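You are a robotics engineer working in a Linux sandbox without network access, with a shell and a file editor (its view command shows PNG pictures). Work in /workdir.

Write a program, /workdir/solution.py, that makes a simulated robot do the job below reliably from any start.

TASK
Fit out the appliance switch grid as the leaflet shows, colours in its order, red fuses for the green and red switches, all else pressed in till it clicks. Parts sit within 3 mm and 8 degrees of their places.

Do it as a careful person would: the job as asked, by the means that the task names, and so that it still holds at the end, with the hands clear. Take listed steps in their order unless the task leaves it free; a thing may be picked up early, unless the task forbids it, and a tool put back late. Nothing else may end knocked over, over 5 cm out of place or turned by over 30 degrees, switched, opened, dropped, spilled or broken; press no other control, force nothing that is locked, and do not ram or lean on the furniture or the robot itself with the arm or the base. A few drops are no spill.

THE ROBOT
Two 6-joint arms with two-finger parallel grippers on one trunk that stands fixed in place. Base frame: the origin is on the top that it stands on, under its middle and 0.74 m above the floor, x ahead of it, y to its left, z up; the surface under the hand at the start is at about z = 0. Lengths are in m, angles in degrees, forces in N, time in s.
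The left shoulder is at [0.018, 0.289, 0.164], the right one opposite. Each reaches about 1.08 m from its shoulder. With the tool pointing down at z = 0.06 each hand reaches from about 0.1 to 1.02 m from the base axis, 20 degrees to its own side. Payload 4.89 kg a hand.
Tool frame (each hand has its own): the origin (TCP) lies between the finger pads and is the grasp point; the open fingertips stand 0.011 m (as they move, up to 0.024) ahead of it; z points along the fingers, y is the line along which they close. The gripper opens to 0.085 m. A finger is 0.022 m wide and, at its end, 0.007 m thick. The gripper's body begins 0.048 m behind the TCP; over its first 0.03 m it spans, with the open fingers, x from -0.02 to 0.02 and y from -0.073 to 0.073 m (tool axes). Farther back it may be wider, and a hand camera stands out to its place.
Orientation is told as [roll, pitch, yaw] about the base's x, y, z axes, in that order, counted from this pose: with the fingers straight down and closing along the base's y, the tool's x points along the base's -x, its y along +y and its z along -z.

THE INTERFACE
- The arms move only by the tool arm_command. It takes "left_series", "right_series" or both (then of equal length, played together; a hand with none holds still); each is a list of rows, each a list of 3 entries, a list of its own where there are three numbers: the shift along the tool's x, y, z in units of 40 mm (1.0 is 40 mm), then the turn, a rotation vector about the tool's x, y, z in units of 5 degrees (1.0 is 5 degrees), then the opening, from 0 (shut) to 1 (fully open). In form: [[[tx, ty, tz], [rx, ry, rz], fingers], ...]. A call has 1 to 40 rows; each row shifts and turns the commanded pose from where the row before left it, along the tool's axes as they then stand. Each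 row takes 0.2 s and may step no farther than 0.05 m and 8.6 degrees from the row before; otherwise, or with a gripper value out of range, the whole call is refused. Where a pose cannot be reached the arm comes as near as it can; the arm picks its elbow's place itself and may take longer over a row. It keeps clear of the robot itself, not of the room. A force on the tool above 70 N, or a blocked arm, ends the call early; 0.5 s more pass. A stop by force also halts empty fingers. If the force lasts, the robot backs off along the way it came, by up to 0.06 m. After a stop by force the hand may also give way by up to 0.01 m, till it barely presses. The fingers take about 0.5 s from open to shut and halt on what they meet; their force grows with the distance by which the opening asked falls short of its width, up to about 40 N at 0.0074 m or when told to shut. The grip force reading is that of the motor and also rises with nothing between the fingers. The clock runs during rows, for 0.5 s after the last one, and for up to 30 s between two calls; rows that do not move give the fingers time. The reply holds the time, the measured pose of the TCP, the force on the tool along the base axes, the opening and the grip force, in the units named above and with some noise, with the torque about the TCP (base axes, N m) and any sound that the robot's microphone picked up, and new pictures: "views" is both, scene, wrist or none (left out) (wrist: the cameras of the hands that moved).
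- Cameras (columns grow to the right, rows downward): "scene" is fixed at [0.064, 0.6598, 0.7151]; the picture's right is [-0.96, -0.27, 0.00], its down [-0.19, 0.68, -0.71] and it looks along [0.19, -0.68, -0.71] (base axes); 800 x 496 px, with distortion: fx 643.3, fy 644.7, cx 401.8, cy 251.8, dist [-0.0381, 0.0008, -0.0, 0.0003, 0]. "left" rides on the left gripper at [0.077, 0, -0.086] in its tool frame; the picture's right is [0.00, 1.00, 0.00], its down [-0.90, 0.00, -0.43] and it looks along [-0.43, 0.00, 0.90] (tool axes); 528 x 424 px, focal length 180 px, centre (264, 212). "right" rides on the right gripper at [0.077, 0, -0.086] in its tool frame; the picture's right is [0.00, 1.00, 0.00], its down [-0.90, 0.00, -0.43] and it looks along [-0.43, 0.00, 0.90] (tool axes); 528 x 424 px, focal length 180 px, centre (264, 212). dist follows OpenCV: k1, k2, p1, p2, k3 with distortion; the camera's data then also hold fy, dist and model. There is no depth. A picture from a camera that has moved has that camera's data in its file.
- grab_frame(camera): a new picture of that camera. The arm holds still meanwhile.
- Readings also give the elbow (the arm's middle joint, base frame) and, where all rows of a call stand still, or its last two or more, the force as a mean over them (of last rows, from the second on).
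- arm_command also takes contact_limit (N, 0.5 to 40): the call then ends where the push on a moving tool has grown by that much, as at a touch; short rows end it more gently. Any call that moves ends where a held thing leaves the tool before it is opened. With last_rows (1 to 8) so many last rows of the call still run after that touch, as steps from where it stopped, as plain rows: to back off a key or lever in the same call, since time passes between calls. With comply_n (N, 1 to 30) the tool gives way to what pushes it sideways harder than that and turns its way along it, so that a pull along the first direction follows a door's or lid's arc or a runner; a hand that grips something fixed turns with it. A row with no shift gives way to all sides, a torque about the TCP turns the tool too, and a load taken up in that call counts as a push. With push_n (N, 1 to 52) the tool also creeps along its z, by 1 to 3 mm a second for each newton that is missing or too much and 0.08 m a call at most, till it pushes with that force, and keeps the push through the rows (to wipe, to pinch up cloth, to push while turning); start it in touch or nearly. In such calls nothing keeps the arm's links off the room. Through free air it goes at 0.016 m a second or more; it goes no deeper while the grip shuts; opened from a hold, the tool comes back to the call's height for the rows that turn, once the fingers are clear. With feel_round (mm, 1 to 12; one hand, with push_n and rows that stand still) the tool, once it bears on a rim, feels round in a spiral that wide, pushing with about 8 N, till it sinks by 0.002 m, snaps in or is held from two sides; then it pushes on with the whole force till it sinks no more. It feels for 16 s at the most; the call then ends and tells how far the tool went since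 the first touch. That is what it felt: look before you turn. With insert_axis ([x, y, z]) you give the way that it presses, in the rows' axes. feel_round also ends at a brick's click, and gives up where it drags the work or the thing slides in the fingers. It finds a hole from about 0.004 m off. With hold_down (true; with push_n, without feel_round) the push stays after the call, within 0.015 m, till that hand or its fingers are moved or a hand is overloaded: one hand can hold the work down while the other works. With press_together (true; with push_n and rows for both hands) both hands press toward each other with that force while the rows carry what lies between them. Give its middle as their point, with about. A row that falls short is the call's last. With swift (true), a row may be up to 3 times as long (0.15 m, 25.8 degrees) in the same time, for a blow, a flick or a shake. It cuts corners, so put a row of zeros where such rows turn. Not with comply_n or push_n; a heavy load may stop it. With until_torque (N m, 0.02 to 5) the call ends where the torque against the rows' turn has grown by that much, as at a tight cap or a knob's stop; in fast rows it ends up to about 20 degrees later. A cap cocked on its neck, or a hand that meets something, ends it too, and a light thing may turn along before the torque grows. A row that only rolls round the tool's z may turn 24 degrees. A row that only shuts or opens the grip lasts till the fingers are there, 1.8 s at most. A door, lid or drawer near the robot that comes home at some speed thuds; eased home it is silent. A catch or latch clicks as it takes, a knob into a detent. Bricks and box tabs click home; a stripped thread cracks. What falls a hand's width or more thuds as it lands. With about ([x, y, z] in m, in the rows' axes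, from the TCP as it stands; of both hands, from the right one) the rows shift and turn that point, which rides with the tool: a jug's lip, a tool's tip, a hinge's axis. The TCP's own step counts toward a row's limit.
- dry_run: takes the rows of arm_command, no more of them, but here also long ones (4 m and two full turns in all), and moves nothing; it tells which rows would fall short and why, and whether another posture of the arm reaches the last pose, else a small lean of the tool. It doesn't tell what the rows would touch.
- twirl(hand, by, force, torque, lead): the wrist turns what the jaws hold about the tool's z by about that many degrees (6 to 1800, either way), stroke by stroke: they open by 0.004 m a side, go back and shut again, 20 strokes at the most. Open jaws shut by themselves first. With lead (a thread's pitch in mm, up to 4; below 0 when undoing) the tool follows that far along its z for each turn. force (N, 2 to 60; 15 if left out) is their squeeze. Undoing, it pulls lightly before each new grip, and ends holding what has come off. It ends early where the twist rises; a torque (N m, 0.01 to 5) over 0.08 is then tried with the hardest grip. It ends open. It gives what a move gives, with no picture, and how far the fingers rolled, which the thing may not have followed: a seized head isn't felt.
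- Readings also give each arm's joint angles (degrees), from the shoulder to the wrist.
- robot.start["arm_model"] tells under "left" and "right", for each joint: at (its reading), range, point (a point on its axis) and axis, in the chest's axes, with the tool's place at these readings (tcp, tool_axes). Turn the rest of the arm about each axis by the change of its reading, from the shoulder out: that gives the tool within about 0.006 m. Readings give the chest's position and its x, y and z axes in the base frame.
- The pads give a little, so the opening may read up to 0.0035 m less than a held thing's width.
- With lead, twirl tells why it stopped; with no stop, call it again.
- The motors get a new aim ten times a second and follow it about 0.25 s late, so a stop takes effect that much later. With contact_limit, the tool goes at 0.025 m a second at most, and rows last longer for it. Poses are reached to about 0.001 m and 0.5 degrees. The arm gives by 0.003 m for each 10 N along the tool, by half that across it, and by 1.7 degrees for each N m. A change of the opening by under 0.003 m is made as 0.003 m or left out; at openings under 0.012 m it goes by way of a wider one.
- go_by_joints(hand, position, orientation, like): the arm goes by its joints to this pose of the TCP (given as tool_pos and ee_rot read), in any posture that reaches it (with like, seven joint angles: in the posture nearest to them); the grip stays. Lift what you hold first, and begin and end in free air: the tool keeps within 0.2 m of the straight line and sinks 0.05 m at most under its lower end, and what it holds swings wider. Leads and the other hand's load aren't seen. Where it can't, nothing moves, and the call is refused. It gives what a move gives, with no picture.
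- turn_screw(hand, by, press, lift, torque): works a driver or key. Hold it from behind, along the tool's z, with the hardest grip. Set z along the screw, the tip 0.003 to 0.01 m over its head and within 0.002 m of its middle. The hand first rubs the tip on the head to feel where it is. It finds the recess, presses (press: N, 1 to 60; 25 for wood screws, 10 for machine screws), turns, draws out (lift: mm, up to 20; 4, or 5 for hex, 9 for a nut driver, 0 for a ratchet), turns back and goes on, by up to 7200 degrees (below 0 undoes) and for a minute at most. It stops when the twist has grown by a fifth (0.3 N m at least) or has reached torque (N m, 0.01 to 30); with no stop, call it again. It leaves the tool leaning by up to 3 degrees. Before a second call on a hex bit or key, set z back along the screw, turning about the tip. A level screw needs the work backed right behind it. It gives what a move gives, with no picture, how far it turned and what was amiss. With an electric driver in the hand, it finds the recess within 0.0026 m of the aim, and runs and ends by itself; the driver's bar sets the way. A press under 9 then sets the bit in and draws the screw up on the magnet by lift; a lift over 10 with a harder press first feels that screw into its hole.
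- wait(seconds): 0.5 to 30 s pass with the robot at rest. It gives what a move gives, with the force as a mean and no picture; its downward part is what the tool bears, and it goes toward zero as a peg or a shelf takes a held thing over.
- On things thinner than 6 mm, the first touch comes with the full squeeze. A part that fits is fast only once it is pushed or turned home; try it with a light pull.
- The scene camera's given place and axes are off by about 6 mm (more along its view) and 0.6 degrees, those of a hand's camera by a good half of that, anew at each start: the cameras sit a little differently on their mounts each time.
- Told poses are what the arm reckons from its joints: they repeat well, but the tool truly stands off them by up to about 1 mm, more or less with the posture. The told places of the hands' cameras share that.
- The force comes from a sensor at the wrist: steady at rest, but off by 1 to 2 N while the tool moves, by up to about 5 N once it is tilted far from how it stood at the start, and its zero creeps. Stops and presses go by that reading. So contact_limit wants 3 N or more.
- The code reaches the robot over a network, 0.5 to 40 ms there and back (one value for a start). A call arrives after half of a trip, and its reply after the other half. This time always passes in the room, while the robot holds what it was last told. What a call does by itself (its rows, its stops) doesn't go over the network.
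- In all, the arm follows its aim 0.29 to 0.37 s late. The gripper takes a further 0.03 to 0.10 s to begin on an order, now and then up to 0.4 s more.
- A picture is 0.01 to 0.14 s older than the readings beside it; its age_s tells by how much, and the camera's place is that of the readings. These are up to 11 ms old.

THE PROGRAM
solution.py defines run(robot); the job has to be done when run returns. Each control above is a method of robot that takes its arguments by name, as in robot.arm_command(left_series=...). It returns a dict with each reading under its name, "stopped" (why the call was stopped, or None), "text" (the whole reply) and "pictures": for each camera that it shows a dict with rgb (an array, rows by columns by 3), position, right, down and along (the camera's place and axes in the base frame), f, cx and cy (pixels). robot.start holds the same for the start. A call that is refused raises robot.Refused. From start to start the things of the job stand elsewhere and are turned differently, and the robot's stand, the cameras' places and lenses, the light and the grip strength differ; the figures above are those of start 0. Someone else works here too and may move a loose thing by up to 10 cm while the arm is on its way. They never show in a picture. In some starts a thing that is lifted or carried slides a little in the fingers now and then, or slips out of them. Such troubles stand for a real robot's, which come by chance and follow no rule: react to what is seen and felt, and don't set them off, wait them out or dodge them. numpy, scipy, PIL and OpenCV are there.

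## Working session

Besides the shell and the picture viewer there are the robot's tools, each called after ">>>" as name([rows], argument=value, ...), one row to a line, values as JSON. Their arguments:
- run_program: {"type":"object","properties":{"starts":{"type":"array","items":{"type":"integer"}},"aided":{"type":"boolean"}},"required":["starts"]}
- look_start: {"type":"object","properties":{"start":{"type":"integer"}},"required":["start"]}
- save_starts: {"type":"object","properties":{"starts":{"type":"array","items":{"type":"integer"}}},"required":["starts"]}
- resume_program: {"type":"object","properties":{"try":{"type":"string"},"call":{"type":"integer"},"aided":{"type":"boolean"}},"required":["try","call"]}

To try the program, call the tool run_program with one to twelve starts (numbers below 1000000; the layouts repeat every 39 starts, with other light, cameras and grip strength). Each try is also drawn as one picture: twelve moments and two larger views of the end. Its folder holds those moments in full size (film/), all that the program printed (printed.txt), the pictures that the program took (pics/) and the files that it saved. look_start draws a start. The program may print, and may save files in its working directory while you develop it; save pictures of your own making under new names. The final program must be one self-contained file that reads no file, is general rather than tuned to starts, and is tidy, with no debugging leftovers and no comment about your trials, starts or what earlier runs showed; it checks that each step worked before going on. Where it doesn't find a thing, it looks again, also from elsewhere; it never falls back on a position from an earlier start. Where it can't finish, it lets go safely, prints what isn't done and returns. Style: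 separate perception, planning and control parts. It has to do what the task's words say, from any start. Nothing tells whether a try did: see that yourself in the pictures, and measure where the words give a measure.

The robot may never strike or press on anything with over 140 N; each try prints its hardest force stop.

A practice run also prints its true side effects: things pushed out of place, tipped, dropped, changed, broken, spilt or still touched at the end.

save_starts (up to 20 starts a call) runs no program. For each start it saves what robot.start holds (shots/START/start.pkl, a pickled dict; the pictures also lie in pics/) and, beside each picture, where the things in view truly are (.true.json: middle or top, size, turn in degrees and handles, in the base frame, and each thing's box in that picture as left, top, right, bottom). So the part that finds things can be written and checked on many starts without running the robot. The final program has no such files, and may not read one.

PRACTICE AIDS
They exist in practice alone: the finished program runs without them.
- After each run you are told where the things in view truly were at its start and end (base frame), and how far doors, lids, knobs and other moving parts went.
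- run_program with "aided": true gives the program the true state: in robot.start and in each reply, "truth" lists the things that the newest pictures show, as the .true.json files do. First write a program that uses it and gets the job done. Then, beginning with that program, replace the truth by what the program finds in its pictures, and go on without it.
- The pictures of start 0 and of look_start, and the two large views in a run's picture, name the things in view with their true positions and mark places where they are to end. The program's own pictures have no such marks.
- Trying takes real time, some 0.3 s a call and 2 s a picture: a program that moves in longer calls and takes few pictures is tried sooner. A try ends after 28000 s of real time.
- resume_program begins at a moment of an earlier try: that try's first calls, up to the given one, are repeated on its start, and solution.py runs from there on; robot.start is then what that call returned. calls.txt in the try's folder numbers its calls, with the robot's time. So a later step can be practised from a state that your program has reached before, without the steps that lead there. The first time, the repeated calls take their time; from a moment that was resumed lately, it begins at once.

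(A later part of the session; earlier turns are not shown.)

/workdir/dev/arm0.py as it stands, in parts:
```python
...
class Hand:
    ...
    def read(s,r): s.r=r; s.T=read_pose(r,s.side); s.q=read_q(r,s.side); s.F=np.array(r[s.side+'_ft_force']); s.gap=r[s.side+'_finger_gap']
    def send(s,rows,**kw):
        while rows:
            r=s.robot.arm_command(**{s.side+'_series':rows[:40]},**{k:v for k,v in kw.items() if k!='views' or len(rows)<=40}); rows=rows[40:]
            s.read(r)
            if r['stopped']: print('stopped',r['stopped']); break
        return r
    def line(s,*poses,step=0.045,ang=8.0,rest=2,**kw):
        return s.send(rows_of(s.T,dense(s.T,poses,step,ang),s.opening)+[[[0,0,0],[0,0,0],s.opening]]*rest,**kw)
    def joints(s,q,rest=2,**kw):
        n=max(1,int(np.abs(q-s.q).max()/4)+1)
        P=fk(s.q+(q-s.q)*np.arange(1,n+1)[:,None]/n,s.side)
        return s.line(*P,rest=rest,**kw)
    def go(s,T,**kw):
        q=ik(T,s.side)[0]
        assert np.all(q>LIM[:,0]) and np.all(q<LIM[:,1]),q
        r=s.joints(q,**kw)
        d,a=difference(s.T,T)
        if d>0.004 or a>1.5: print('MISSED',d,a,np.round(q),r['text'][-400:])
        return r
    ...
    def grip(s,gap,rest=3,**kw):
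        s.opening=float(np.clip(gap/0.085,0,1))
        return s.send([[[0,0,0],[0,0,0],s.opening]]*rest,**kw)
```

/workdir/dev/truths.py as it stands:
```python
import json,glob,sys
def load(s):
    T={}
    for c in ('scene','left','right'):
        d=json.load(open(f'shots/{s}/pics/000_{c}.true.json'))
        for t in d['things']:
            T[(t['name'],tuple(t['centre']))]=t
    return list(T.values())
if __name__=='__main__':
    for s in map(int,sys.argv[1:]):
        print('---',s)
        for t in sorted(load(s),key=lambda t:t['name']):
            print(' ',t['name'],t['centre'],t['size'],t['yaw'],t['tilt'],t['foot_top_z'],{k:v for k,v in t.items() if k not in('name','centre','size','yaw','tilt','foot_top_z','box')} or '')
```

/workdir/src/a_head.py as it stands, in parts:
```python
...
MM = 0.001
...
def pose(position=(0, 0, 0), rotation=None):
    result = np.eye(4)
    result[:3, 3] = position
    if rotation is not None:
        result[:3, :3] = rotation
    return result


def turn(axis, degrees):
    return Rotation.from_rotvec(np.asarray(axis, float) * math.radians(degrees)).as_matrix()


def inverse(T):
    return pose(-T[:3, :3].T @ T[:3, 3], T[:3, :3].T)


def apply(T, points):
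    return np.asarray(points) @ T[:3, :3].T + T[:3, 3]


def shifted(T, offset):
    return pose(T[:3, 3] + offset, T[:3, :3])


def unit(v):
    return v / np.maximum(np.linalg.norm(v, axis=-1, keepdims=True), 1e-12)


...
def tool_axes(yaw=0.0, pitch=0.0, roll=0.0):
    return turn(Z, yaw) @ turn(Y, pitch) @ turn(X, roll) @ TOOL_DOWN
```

>>> run_program(starts=[14])

```text
start 14: the program ran to its end; ended at 292 s after 111 calls; force stops 3, the hardest at 103 N; side effects: none; picture: runs/009_start14/film.png
truly, at the start (base frame, m): brown fuse middle [0.24, -0.199, 0.025], turned -90.0 degrees; red fuse middle [0.24, -0.241, 0.025], turned -90.0 degrees; blue fridge switch middle [0.245, 0.227, 0.034], turned -90.0 degrees; fuse holder middle [0.297, 0.146, 0.024], turned 13.0 degrees; fuse cap middle [0.458, 0.037, 0.021], turned -4.0 degrees; green hood switch middle [0.157, 0.124, 0.013], turned 71.0 degrees; fuse holder middle [0.309, 0.206, 0.024], turned 21.0 degrees; fuse cap middle [0.203, 0.123, 0.021], turned 89.0 degrees; yellow washer switch middle [0.245, 0.273, 0.034], turned -90.0 degrees; fuse holder middle [0.18, 0.192, 0.019], turned -115.0 degrees; fuse cap middle [0.286, -0.202, 0.021], turned 92.0 degrees; red hob switch middle [0.245, 0.181, 0.034], turned -90.0 degrees; fuse holder middle [0.344, 0.275, 0.024], turned -69.0 degrees; fuse cap middle [0.272, -0.244, 0.021], turned 71.0 degrees; cover plate middle [0.41, 0.21, 0.024], turned -90.0 degrees; cover plate middle [0.41, -0.19, 0.024], turned -90.0 degrees
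truly, at the end (base frame, m): brown fuse middle [0.24, -0.157, 0.025], turned -90.0 degrees; red fuse middle [0.24, -0.115, 0.025], turned -90.0 degrees; brown fuse middle [0.24, -0.199, 0.025], turned -90.0 degrees; red fuse middle [0.24, -0.241, 0.025], turned -90.0 degrees; blue fridge switch middle [0.244, 0.241, 0.025], turned -87.0 degrees; fuse holder middle [0.297, 0.146, 0.024], turned 13.0 degrees; fuse cap middle [0.458, 0.037, 0.021], turned -4.0 degrees; green hood switch middle [0.157, 0.124, 0.013], turned 71.0 degrees; fuse holder middle [0.309, 0.206, 0.024], turned 21.0 degrees; fuse cap middle [0.203, 0.123, 0.021], turned 89.0 degrees; yellow washer switch middle [0.245, 0.277, 0.034], turned -99.0 degrees; fuse holder middle [0.18, 0.192, 0.019], turned -114.0 degrees; fuse cap middle [0.286, -0.202, 0.021], turned 92.0 degrees; red hob switch middle [0.245, 0.181, 0.034], turned -90.0 degrees; fuse holder middle [0.344, 0.275, 0.024], turned -69.0 degrees; fuse cap middle [0.272, -0.244, 0.021], turned 71.0 degrees
ed as far as the arm can: row 1 (row 1: the arm would meet the other arm; short by 0.003 m and 4.0 degrees)
right joints allow a turn about the tool's z of: [30.0, 0.0]
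chest position: [0.0001, 0.0001, 0.1639]
chest axes: [[1.0, 0.0, 0.0], [0.0, 1.0, 0.0], [0.0, 0.0, 1.0]]
stops so far: 2, the hardest at 103 N
pic right (0.245, 0.227, 0.04) 135 40
MISSED 0.09302949444565477 129.54222020468458 [  59.   27.   78.   93.   68. -119.] 139.9, 97.8, 16.8]
right_elbow: [0.1289, -0.263, 0.553]
right hand out of reach, approached as far as the arm can: row 1 (row 1: the arm would meet the other arm; short by 0.003 m and 4.0 degrees)
right joints allow a turn about the tool's z of: [30.0, 0.0]
chest position: [0.0001, 0.0001, 0.1639]
chest axes: [[1.0, 0.0, 0.0], [0.0, 1.0, 0.0], [0.0, 0.0, 1.0]]
stops so far: 2, the hardest at 103 N
pic right (0.245, 0.227, 0.04) 175 40
pic right (0.27, 0.16, 0.03) 30 30
pic right (0.27, 0.16, 0.03) 90 30
pic right (0.27, 0.16, 0.03) 150 30
pic right (0.32, 0.17, 0.03) 30 30
pic right (0.32, 0.17, 0.03) 90 30
pic right (0.32, 0.17, 0.03) 150 30
pic right (0.17, 0.13, 0.02) 30 30
MISSED 0.05991832838816543 57.33760919585112 [ 64.  11. 107. 136.  81. -25.] 37.6, 100.7, 32.4]
right_elbow: [0.0939, -0.3241, 0.577]
right hand out of reach, approached as far as the arm can: row 2 (row 2: the arm would meet the other arm; short by 0.004 m and 4.0 degrees)
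right joints allow a turn about the tool's z of: [0.0, 0.0]
chest position: [0.0001, 0.0001, 0.1639]
chest axes: [[1.0, 0.0, 0.0], [0.0, 1.0, 0.0], [0.0, 0.0, 1.0]]
stops so far: 2, the hardest at 103 N
pic right (0.17, 0.13, 0.02) 90 30
MISSED 0.09231631909307553 110.64049412700652 [ 62.  11. 103. 114.  70. -87.]  99.1, 25.5]
right_elbow: [0.0889, -0.3359, 0.5799]
right hand out of reach, approached as far as the arm can: row 3 (row 3: the arm would meet the other arm; short by 0.003 m and 4.0 degrees)
right joints allow a turn about the tool's z of: [150.0, -200.0]
chest position: [0.0001, 0.0001, 0.1639]
chest axes: [[1.0, 0.0, 0.0], [0.0, 1.0, 0.0], [0.0, 0.0, 1.0]]
stops so far: 2, the hardest at 103 N
pic right (0.17, 0.13, 0.02) 150 30
skip (0.24, -0.135, 0.03) 30
skip (0.24, -0.135, 0.03) 90
stopped stopped in row 6 (right hand): the force on the tool passed its limit at 70 N (the readings are from after the stop); the commanded pose is now the measured one
pic right (0.24, -0.135, 0.03) 150 30
skip (0.3, -0.2, 0.02) 30
skip (0.3, -0.2, 0.02) 90
pic right (0.3, -0.2, 0.02) 150 30
```

```bash
cd /workdir; grep -E "^pic|stopped|skip" runs/009*/printed.txt | cut -c1-100 | paste - - - | head -30; cat > dev/mont.py <<'E'
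import sys,glob,cv2,numpy as np
def mont(files,out,cols=3,crop=None,scale=1,gamma=1.0):
    ims=[]
    for f in files:
        i=cv2.rotate(cv2.imread(f),cv2.ROTATE_180)
        if crop: i=i[crop[1]:crop[3],crop[0]:crop[2]]
        i=(255*(i/255.)**gamma).astype(np.uint8)
        i=cv2.resize(i,None,fx=scale,fy=scale,interpolation=cv2.INTER_CUBIC)
        cv2.putText(i,f.split('/')[-1][:-4],(3,14),0,0.5,(0,255,255),1); ims.append(i)
    while len(ims)%cols: ims.append(ims[0]*0)
    cv2.imwrite(out,np.vstack([np.hstack(ims[k:k+cols]) for k in range(0,len(ims),cols)]))
E
python3 -c "
import sys; sys.path.insert(0,'dev')
from mont import *
f=sorted(glob.glob('runs/009*/pics/*.png'))[3:]; print(len(f))
mont(f[:25],'view/a.png',5,(60,130,468,424),0.95)
mont(f[25:],'view/b.png',5,(60,130,468,424),0.95)
"
```

```text
pic left (0.24, 0.01, 0.052) 0 15	pic left (0.29, 0.01, 0.052) 0 15	pic left (0.34, 0.01, 0.052) 0 15
pic left (0.29, 0.01, 0.052) -60 45	pic left (0.29, 0.01, 0.052) 60 45	pic left (0.29, 0.01, 0.052) 0 55
pic left (0.42, 0.01, 0.03) 0 35	pic left (0.42, 0.01, 0.03) -50 35	pic left (0.41, 0.21, 0.029) 0 20
pic right (0.42, 0.01, 0.03) 90 35	stopped stopped in row 6 (right hand): the force on the tool passed its limit at 70 N (the readings 	pic right (0.42, 0.01, 0.03) 130 35
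stopped stopped in row 6 (right hand): the force on the tool passed its limit at 103 N (the readings	pic right (0.42, 0.01, 0.03) 170 35	pic right (0.245, 0.227, 0.04) 0 40
pic right (0.245, 0.227, 0.04) 45 40	pic right (0.245, 0.227, 0.04) 90 40	pic right (0.245, 0.227, 0.04) 135 40
pic right (0.245, 0.227, 0.04) 175 40	pic right (0.27, 0.16, 0.03) 30 30	pic right (0.27, 0.16, 0.03) 90 30
pic right (0.27, 0.16, 0.03) 150 30	pic right (0.32, 0.17, 0.03) 30 30	pic right (0.32, 0.17, 0.03) 90 30
pic right (0.32, 0.17, 0.03) 150 30	pic right (0.17, 0.13, 0.02) 30 30	pic right (0.17, 0.13, 0.02) 90 30
pic right (0.17, 0.13, 0.02) 150 30	skip (0.24, -0.135, 0.03) 30	skip (0.24, -0.135, 0.03) 90
stopped stopped in row 6 (right hand): the force on the tool passed its limit at 70 N (the readings 	pic right (0.24, -0.135, 0.03) 150 30	skip (0.3, -0.2, 0.02) 30
skip (0.3, -0.2, 0.02) 90	pic right (0.3, -0.2, 0.02) 150 30	
44
```

View /workdir/view/a.png

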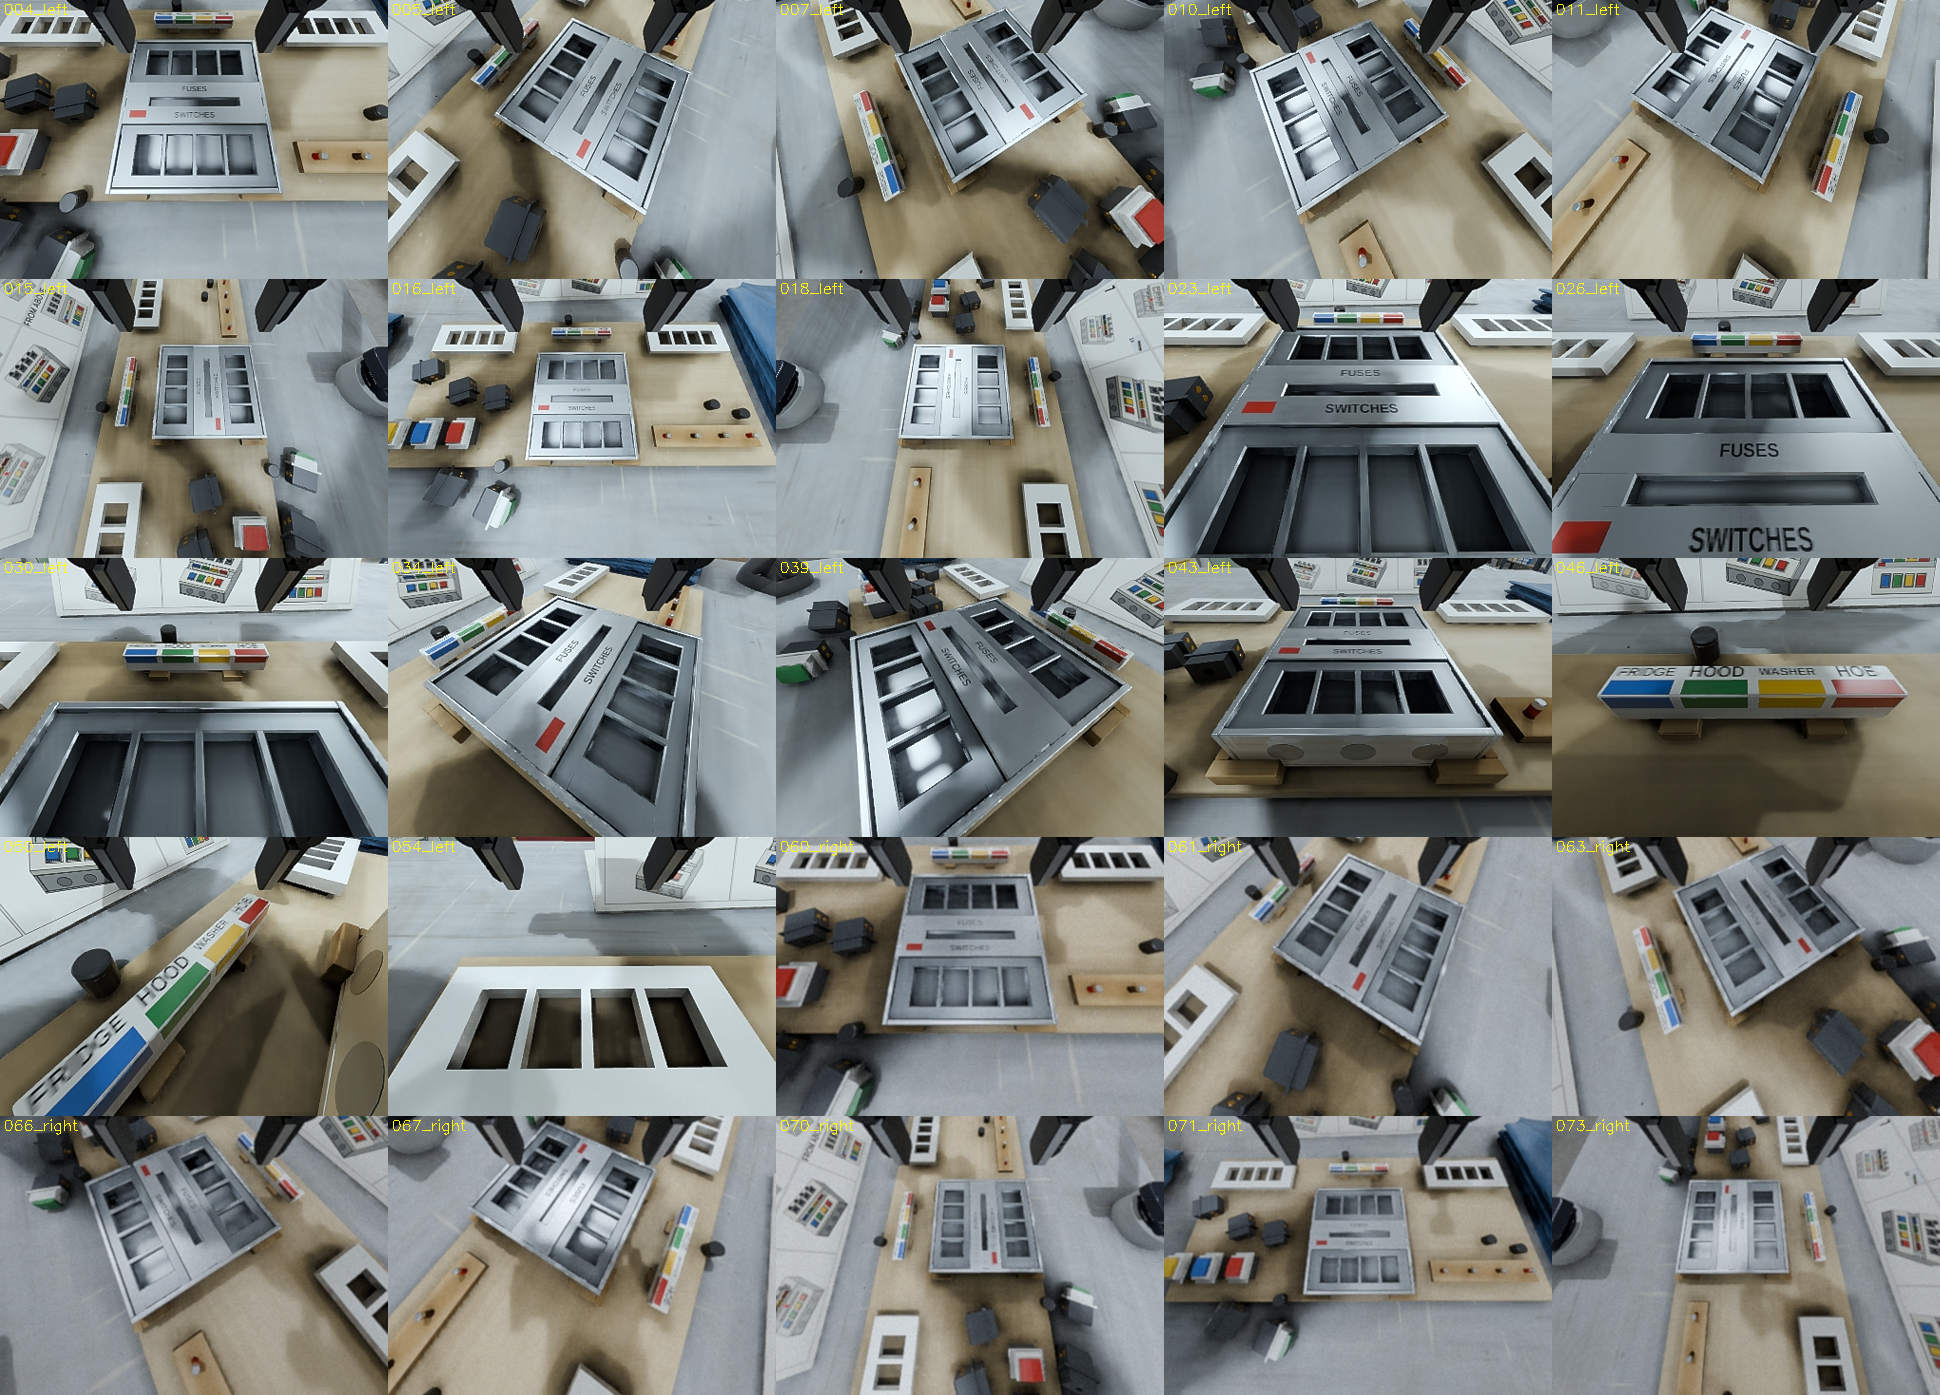

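View /workdir/view/b.png

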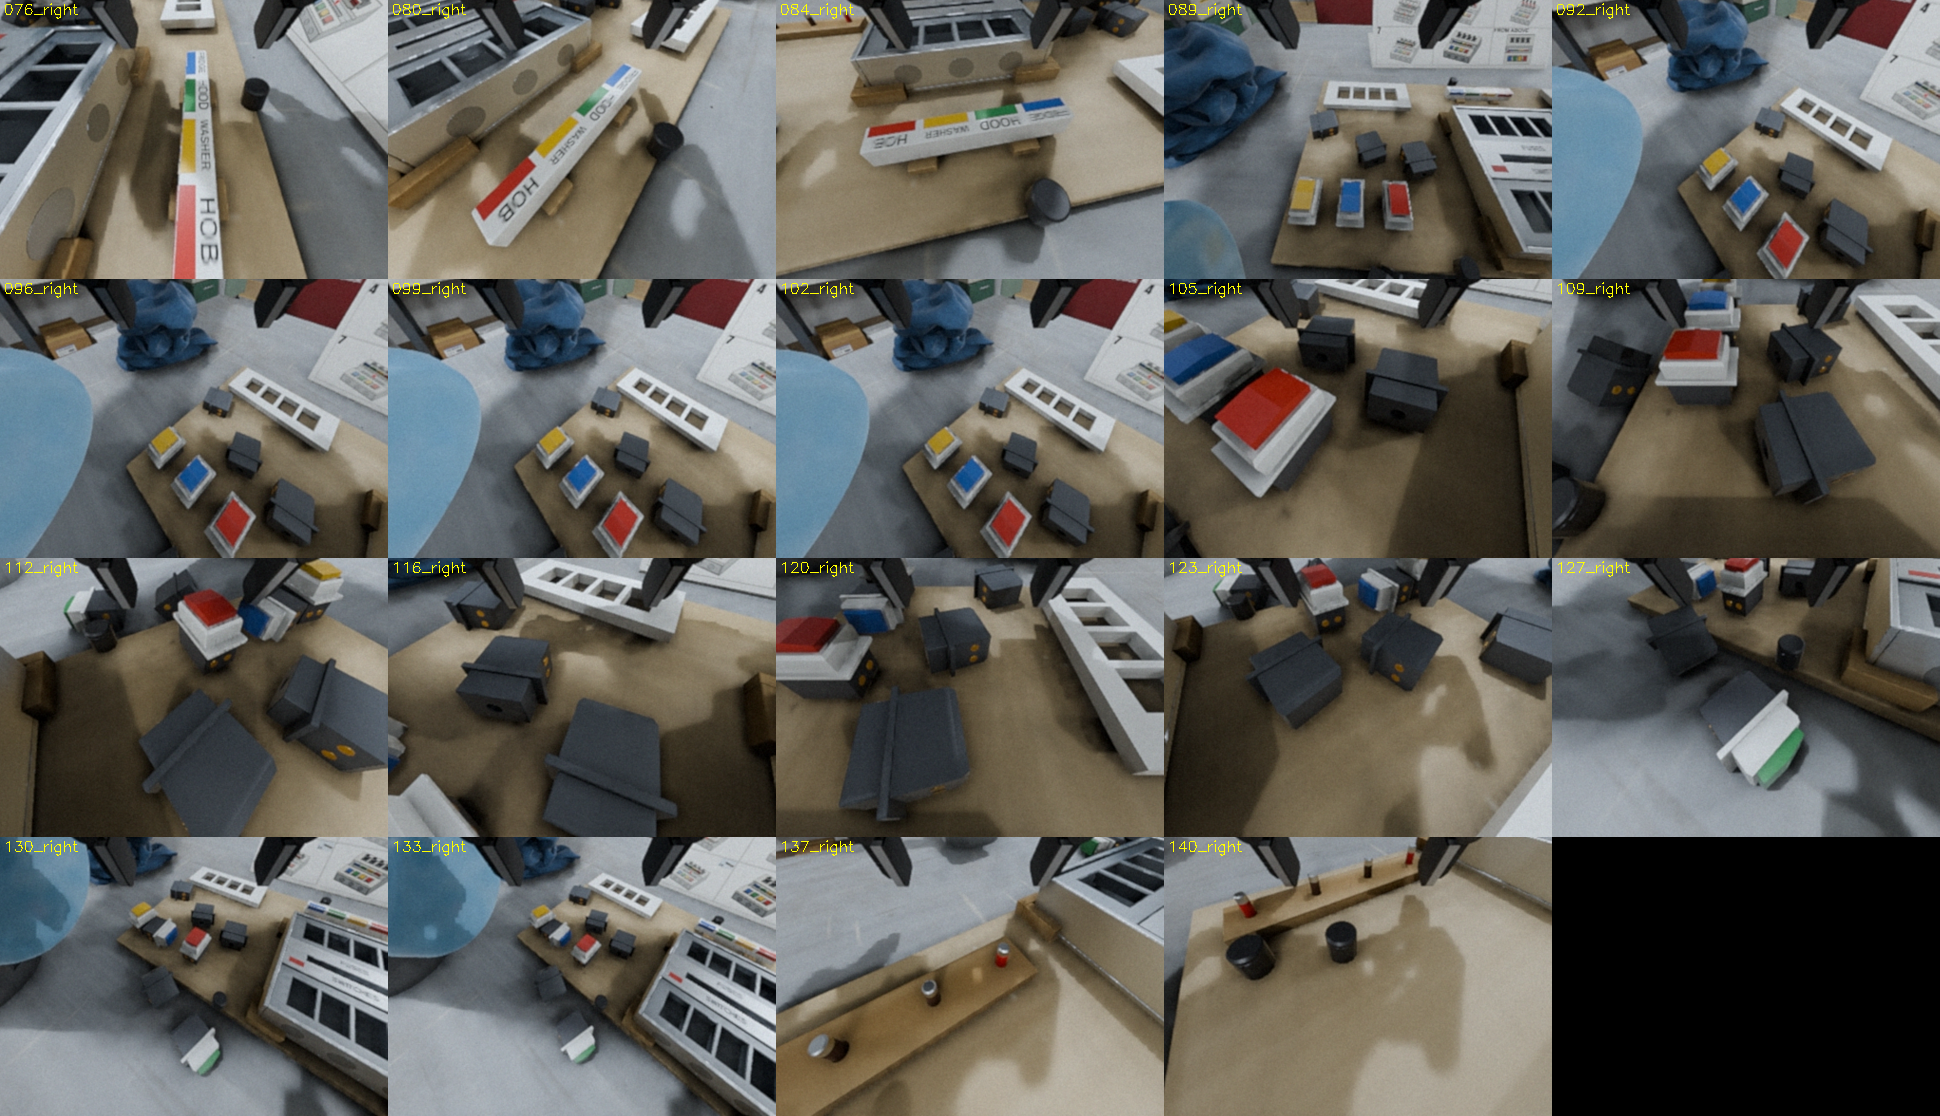

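```bash
cd /workdir; cat > dev/ba.py <<'E'
exec(open('/workdir/src/a_head.py').read())
import json,glob,sys,pickle
def load(f):
    d=json.load(open(f[:-4]+'.json')); R=np.array([d['right'],d['down'],d['along']]).T
    U,_,V=np.linalg.svd(R)
    return dict(rgb=cv2.imread(f)[...,::-1].copy(),T=pose(d['position'],U@V),f=d['f'],c=np.array([d['cx'],d['cy']]),name=f.split('/')[-1][:-4])
def calib(files,free=8):
    V=[load(f) for f in files]
    sift=cv2.SIFT_create(contrastThreshold=0.02,enable_precise_upscale=True)
    mask=np.full((424,528),255,np.uint8); mask[235:]=0
    K=[sift.detectAndCompute(cv2.cvtColor(v['rgb'],cv2.COLOR_RGB2GRAY),mask) for v in V]
    bf=cv2.BFMatcher(); I=[];J=[];A=[];B=[]
    for i,j in itertools.combinations(range(len(V)),2):
        if np.linalg.norm(V[i]['T'][:3,3]-V[j]['T'][:3,3])<0.03: continue
        for m,n in bf.knnMatch(K[i][1],K[j][1],2):
            if m.distance<0.75*n.distance: I.append(i);J.append(j);A.append(K[i][0][m.queryIdx].pt);B.append(K[j][0][m.trainIdx].pt)
    I,J,A,B=map(np.array,(I,J,A,B)); Ts=np.array([v['T'] for v in V])
    def res(p,s=slice(None)):
        p=np.r_[p,np.zeros(10-len(p))]
        T=Ts@pose(p[:3]*MM,Rotation.from_rotvec(p[3:6],degrees=True).as_matrix())
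        def ray(k,uv):
            xy=(uv-V[0]['c']+0.5-p[8:10])/(V[0]['f']+p[6]); xy=xy*(1+p[7]*0.01*(xy**2).sum(1,keepdims=True))
            return unit(np.einsum('nij,nj->ni',T[k,:3,:3],np.c_[xy,np.ones(len(xy))]))
        a,b=ray(I[s],A[s]),ray(J[s],B[s]); t=unit(T[J[s],:3,3]-T[I[s],:3,3])
        e=(t*np.cross(a,b)).sum(1)
        return 180*e/np.sqrt((np.cross(t,a)**2).sum(1)+(np.cross(t,b)**2).sum(1))
    p=np.zeros(free); s=np.abs(res(p))<8
    for sc in (2,0.5,0.25):
        r=least_squares(res,p,args=(s,),loss='cauchy',f_scale=sc); p=r.x
    e=res(p); ok=np.abs(e)<1
    print(len(e),ok.sum(),'med',np.median(np.abs(e[ok])).round(3),p.round(2),'sd',(np.sqrt(np.diag(np.linalg.inv(r.jac.T@r.jac)))*0.3).round(2))
    return p
if __name__=='__main__':
    for run in ('009','004','005'):
        for side in ('left','right'):
            f=sorted(glob.glob(f'runs/{run}*/pics/*_{side}.png'))[1:]
            if len(f)>8:
                print(run,side)
                for free in (6,7,8,10): calib(f,free)
E
python3 dev/ba.py
```

```text
009 left
2523 418 med 0.201 [ 1.44  3.22  0.53 -0.18 -0.25  0.01] sd [0.12 0.4  0.4  0.05 0.03 0.06]
2523 420 med 0.206 [ 1.44  3.23  0.47 -0.18 -0.25  0.02  0.11] sd [0.12 0.41 0.47 0.06 0.03 0.06 0.41]
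2523 417 med 0.184 [ 1.41  2.83  1.17 -0.24 -0.23 -0.01 -0.09  0.45] sd [0.11 0.43 0.51 0.06 0.03 0.06 0.36 0.19]
2523 424 med 0.197 [ 1.42  2.41  1.63  0.04 -0.31  0.03 -0.26  0.35 -0.27 -1.18] sd [0.12 0.48 0.55 0.15 0.06 0.06 0.37 0.2  0.25 0.59]
009 right
8818 1205 med 0.22 [ 0.33 -0.45 -1.02 -0.25  0.21  0.12] sd [0.06 0.29 0.35 0.03 0.02 0.03]
8818 1205 med 0.22 [ 0.33 -0.42 -1.08 -0.25  0.21  0.12  0.07] sd [0.06 0.3  0.37 0.04 0.02 0.03 0.19]
8818 1208 med 0.226 [ 0.32 -0.43 -1.12 -0.22  0.21  0.13 -0.2  -0.27] sd [0.06 0.25 0.35 0.03 0.02 0.03 0.2  0.08]
8818 1208 med 0.225 [ 0.32 -0.36 -1.15 -0.3   0.22  0.13 -0.15 -0.24  0.05  0.31] sd [0.06 0.26 0.35 0.08 0.03 0.03 0.21 0.08 0.13 0.29]
004 left
6470 3377 med 0.101 [-3.72 -0.25  3.53 -0.19 -0.56 -0.09] sd [4.96 0.2  0.52 0.02 0.02 0.01]
6470 3377 med 0.1 [-3.57 -0.34  3.48 -0.2  -0.56 -0.09  0.31] sd [4.97 0.23 0.53 0.03 0.02 0.01 0.36]
6470 3377 med 0.101 [-3.76 -0.38  3.34 -0.19 -0.56 -0.09  0.33 -0.02] sd [4.97 0.23 0.53 0.03 0.02 0.01 0.36 0.03]
6470 3378 med 0.1 [-4.   -0.64  2.22 -0.19 -0.57 -0.09  0.41 -0.02 -0.2   0.32] sd [4.99 0.21 0.27 0.03 0.02 0.01 0.37 0.03 0.19 0.14]
005 left
6707 786 med 0.266 [ 0.48 -1.58  1.28  0.59  0.04 -0.02] sd [0.11 0.32 0.14 0.06 0.03 0.02]
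6707 790 med 0.238 [ 0.35 -3.4  -0.43  0.33  0.07  0.01  2.77] sd [0.14 0.28 0.18 0.05 0.04 0.02 0.23]
6707 791 med 0.233 [ 0.32 -3.41 -0.37  0.33  0.08  0.02  2.86  0.1 ] sd [0.15 0.28 0.19 0.05 0.04 0.02 0.27 0.13]
6707 794 med 0.249 [ 0.66 -4.01 -0.4   0.42  0.11  0.03  3.12  0.1   0.51 -0.47] sd [0.14 0.31 0.25 0.16 0.08 0.03 0.29 0.15 0.36 0.54]
```

```bash
cd /workdir; cat > dev/rect.py <<'E'
exec(open('/workdir/dev/ba.py').read().split("if __name__")[0])
def cal(v,p):
    p=np.array(p); v=dict(v); v['T']=v['T']@pose(p[:3]*MM,Rotation.from_rotvec(p[3:6],degrees=True).as_matrix()); return v
def proj(v,P):
    q=apply(inverse(v['T']),P); return q[...,:2]/q[...,2:]*v['f']+v['c']-0.5
def rect(v,O,U,W,ur,wr,res):
    u,w=np.meshgrid(np.arange(*ur,res),np.arange(*wr,res))
    uv=proj(v,np.array(O)+u[...,None]*MM*np.array(U)+w[...,None]*MM*np.array(W)).astype(np.float32)
    return cv2.remap(v['rgb'],uv[...,0],uv[...,1],cv2.INTER_CUBIC)
def grid(im,ur,wr,res,step=10):
    im=np.ascontiguousarray(im[...,::-1]).astype(np.uint8)
    for u in range(int(math.ceil(ur[0]/step)*step),int(ur[1]),step):
        x=int(round((u-ur[0])/res)); cv2.putText(im,str(u),(x-8,12),0,0.4,(0,255,255),1)
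        for w in range(int(math.ceil(wr[0]/step)*step),int(wr[1]),step):
            y=int(round((w-wr[0])/res)); cv2.drawMarker(im,(x,y),(0,255,0),0,5)
    for w in range(int(math.ceil(wr[0]/step)*step),int(wr[1]),step):
        cv2.putText(im,str(w),(0,int(round((w-wr[0])/res))+4),0,0.4,(0,255,255),1)
    return im
E
python3 - <<'E'
exec(open('/workdir/dev/rect.py').read())
pL=[1.44,3.22,0.53,-0.18,-0.25,0.01]
V=[cal(load(f),pL) for f in sorted(glob.glob('runs/009*/pics/*_left.png'))[1:9]]
out=[]
for z in (0.052,0.049):
    ims=np.array([rect(v,(0.29,0.01,z),-Y,-X,(-90,90),(-95,95),0.2) for v in V[:5]],float)
    out.append(grid(ims.mean(0),(-90,90),(-95,95),0.2))
cv2.imwrite('view/a.png',np.hstack(out))
E
```

```text
(no output)
```

View /workdir/view/a.png

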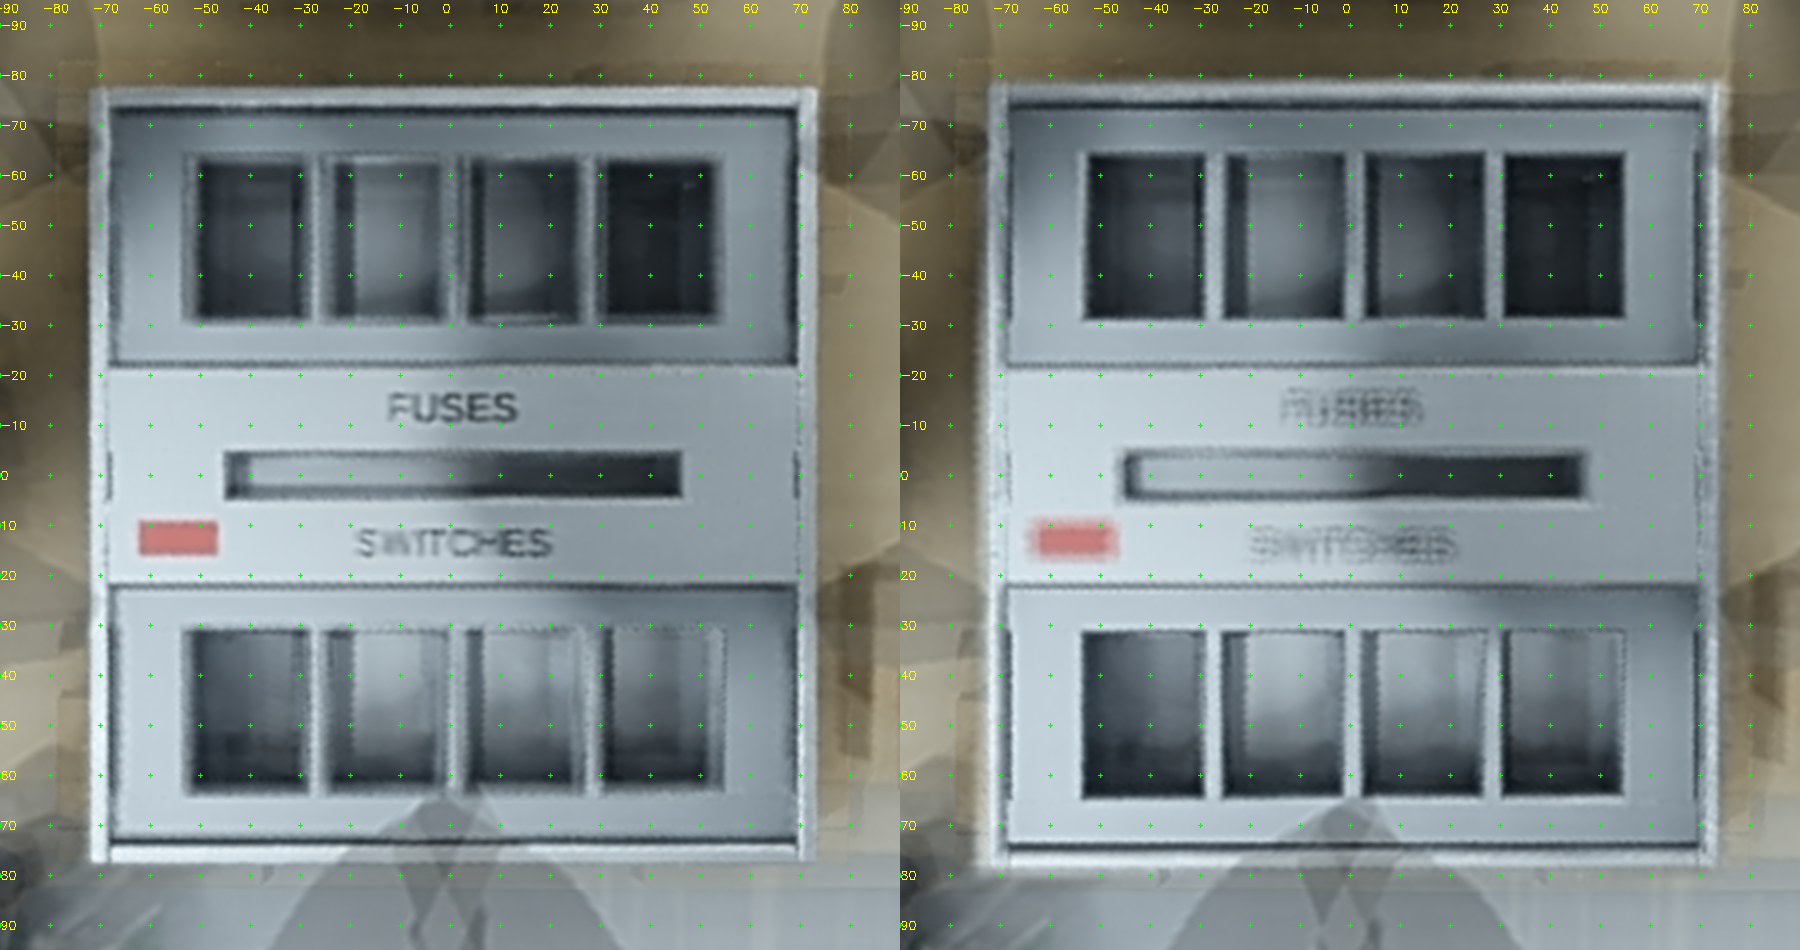

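```bash
cd /workdir; python3 - <<'E'
exec(open('/workdir/dev/rect.py').read())
pR=[0.33,-0.45,-1.02,-0.25,0.21,0.12]
g=lambda im:255*(im/255.)**0.6
out=[]
r=((-30,30),(-30,30),0.125)
def ld(n): return cal(load(glob.glob(f'runs/009*/pics/{n}_right.png')[0]),pR)
# red switch side plane y=0.181-0.012
out.append(grid(g(rect(ld(109),(0.245,0.169,0.034),X,-Z,*r)),*r,5))
out.append(grid(g(rect(ld(112),(0.261,0.181,0.034),Y,-Z,*r)),*r,5))
out.append(grid(g(rect(ld(105),(0.245,0.181,0.056),-Y,-X,*r)),*r,5))
out.append(grid(g(rect(ld(127),(0.157,0.124,0.025),-Y,-X,*r)),*r,5))
for n,c in ((120,(0.297,0.146,0.0365)),(112,(0.297,0.146,0.0365)),(109,(0.297,0.146,0.0365)),(116,(0.309,0.206,0.0365))):
    a=13 if c[0]<0.3 else 21
    out.append(grid(g(rect(ld(n),c,turn(Z,a)@-Y,turn(Z,a)@-X,*r)),*r,5))
cv2.imwrite('view/a.png',np.vstack([np.hstack(out[:4]),np.hstack(out[4:])]))
import sys; sys.path.insert(0,'dev')
from truths import load as tl
for s in range(39):
    for t in tl(s):
        if t['name']=='fuse cap' and t['tilt']>0: print(s,t['centre'],t['tilt'],t['yaw'],end=' | ')
E
```

```text
3 [0.521, -0.06, 0.008] 88 -66.0 | 15 [0.476, -0.216, 0.008] 90 -91.0 | 16 [0.48, -0.103, 0.008] 88 179.0 | 20 [0.182, -0.294, 0.008] 88 -92.0 | 21 [0.495, -0.209, 0.009] 180 -43.0 | 25 [0.108, -0.17, 0.008] 90 26.0 | 26 [0.166, -0.181, 0.009] 180 -179.0 | 28 [0.182, -0.099, 0.008] 88 -85.0 | 29 [0.485, 0.005, 0.008] 88 -78.0 | 29 [0.155, -0.08, 0.008] 88 -138.0 | 30 [0.478, -0.075, 0.008] 90 91.0 | 31 [0.19, -0.217, 0.008] 88 85.0 | 32 [0.476, -0.151, 0.008] 88 -180.0 | 34 [0.114, -0.167, 0.009] 180 -4.0 | 35 [0.189, -0.257, 0.008] 88 -94.0 | 36 [0.139, -0.194, 0.008] 90 91.0 | 37 [0.496, -0.181, 0.009] 180 60.0 | 
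```

View /workdir/view/a.png

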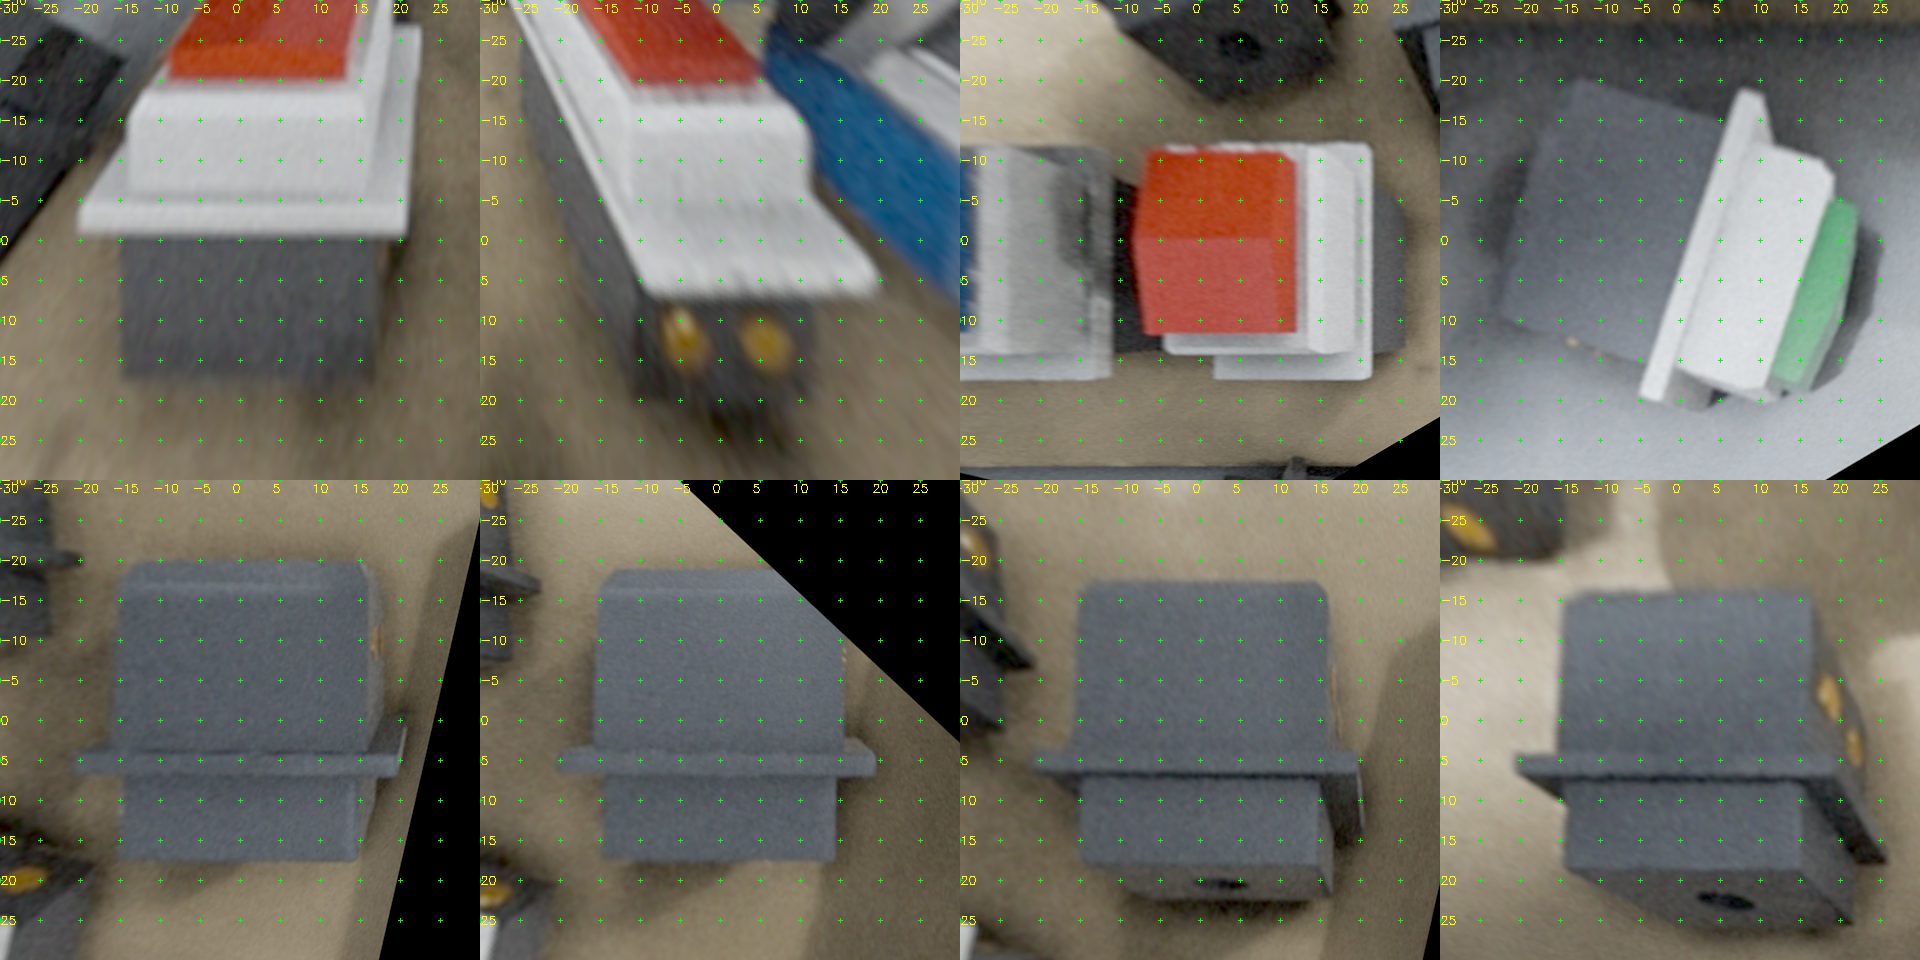

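```bash
cd /workdir; cat > dev/exp1.py <<'E'
def tip(g): return 0.011-0.043+math.sqrt(0.0571**2-(g/2-0.005)**2)
def extra(r): return [l for l in r['text'].split('\n') if not l.startswith(('left_','right_','chest','clock')) and 'joints allow' not in l]
def st(H,tag=''): print(tag,np.round(H.T[:3,3]*1000,1),H.r[H.side+'_ee_rot'],H.F,H.r[H.side+'_ft_torque'],H.gap,H.r[H.side+'_finger_force'],extra(H.r))
def down(H,d,n=None,**kw):
    n=n or max(1,int(abs(d)/0.004))
    return H.send([[[0,0,d/0.04/n],[0,0,0],H.opening]]*n,**kw)
def still(H,n=3,**kw): return H.send([[[0,0,0],[0,0,0],H.opening]]*n,**kw)
def pick(H,x,y,ztip,w,yaw=90):
    H.opening=(w+0.014)/0.085
    H.go(pose((x,y,0.15),tool_axes(yaw))); T=pose((x,y,ztip+tip(w)),tool_axes(yaw)); H.line(shifted(T,Z*0.03)); H.line(T,views='wrist'); st(H,'at')
    H.grip(0); st(H,'shut'); H.line(shifted(T,Z*0.08),views='wrist'); st(H,'lifted')
def truth(r,name):
    for t in r.get('truth',[]):
        if name in t['name']: print('   ',t['name'],t['centre'],t['yaw'],t['tilt'],t['foot_top_z'])
E
cat src/a_head.py dev/arm0.py dev/exp1.py > solution.py; cat >> solution.py <<'E'
def run(robot):
    L=Hand(robot,'left'); R=Hand(robot,'right')
    L.joints(np.array([45,-40,90,50,90,0.]))
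    R.go(pose((0.35,-0.05,0.3),tool_axes(90)))
    for k,(y,ys,off) in enumerate(((0.181,-0.032,(0,0)),(0.227,0.052,(0.0012,0.0012)),(0.273,-0.004,(0.003,-0.002)))):
        pick(R,0.245,y,0.039,0.030)
        z0=0.039+tip(0.03)-0.012
        R.go(pose((0.242+off[0],ys+off[1],z0+0.07),tool_axes(90))); R.line(pose((0.242+off[0],ys+off[1],z0+0.054),tool_axes(90)),views='wrist'); st(R,'hover')
        if k==0:
            for i in range(22):
                down(R,0.002); st(R,'d')
                if abs(R.F[2])>45: break
        elif k==1:
            down(R,0.035,contact_limit=8); st(R,'touch')
            still(R,10,push_n=45); st(R,'push')
            still(R,10,push_n=45); st(R,'push')
        else:
            down(R,0.035,contact_limit=5); st(R,'touch')
            still(R,10,push_n=45,feel_round=4); st(R,'feel')
        R.grip(0.037); st(R,'open'); r=R.line(shifted(R.T,Z*0.05),views='wrist'); truth(r,'switch')
    R.go(pose((0.29,0.01,0.13),tool_axes(0)),views='wrist')
E
```

```text
(no output)
```

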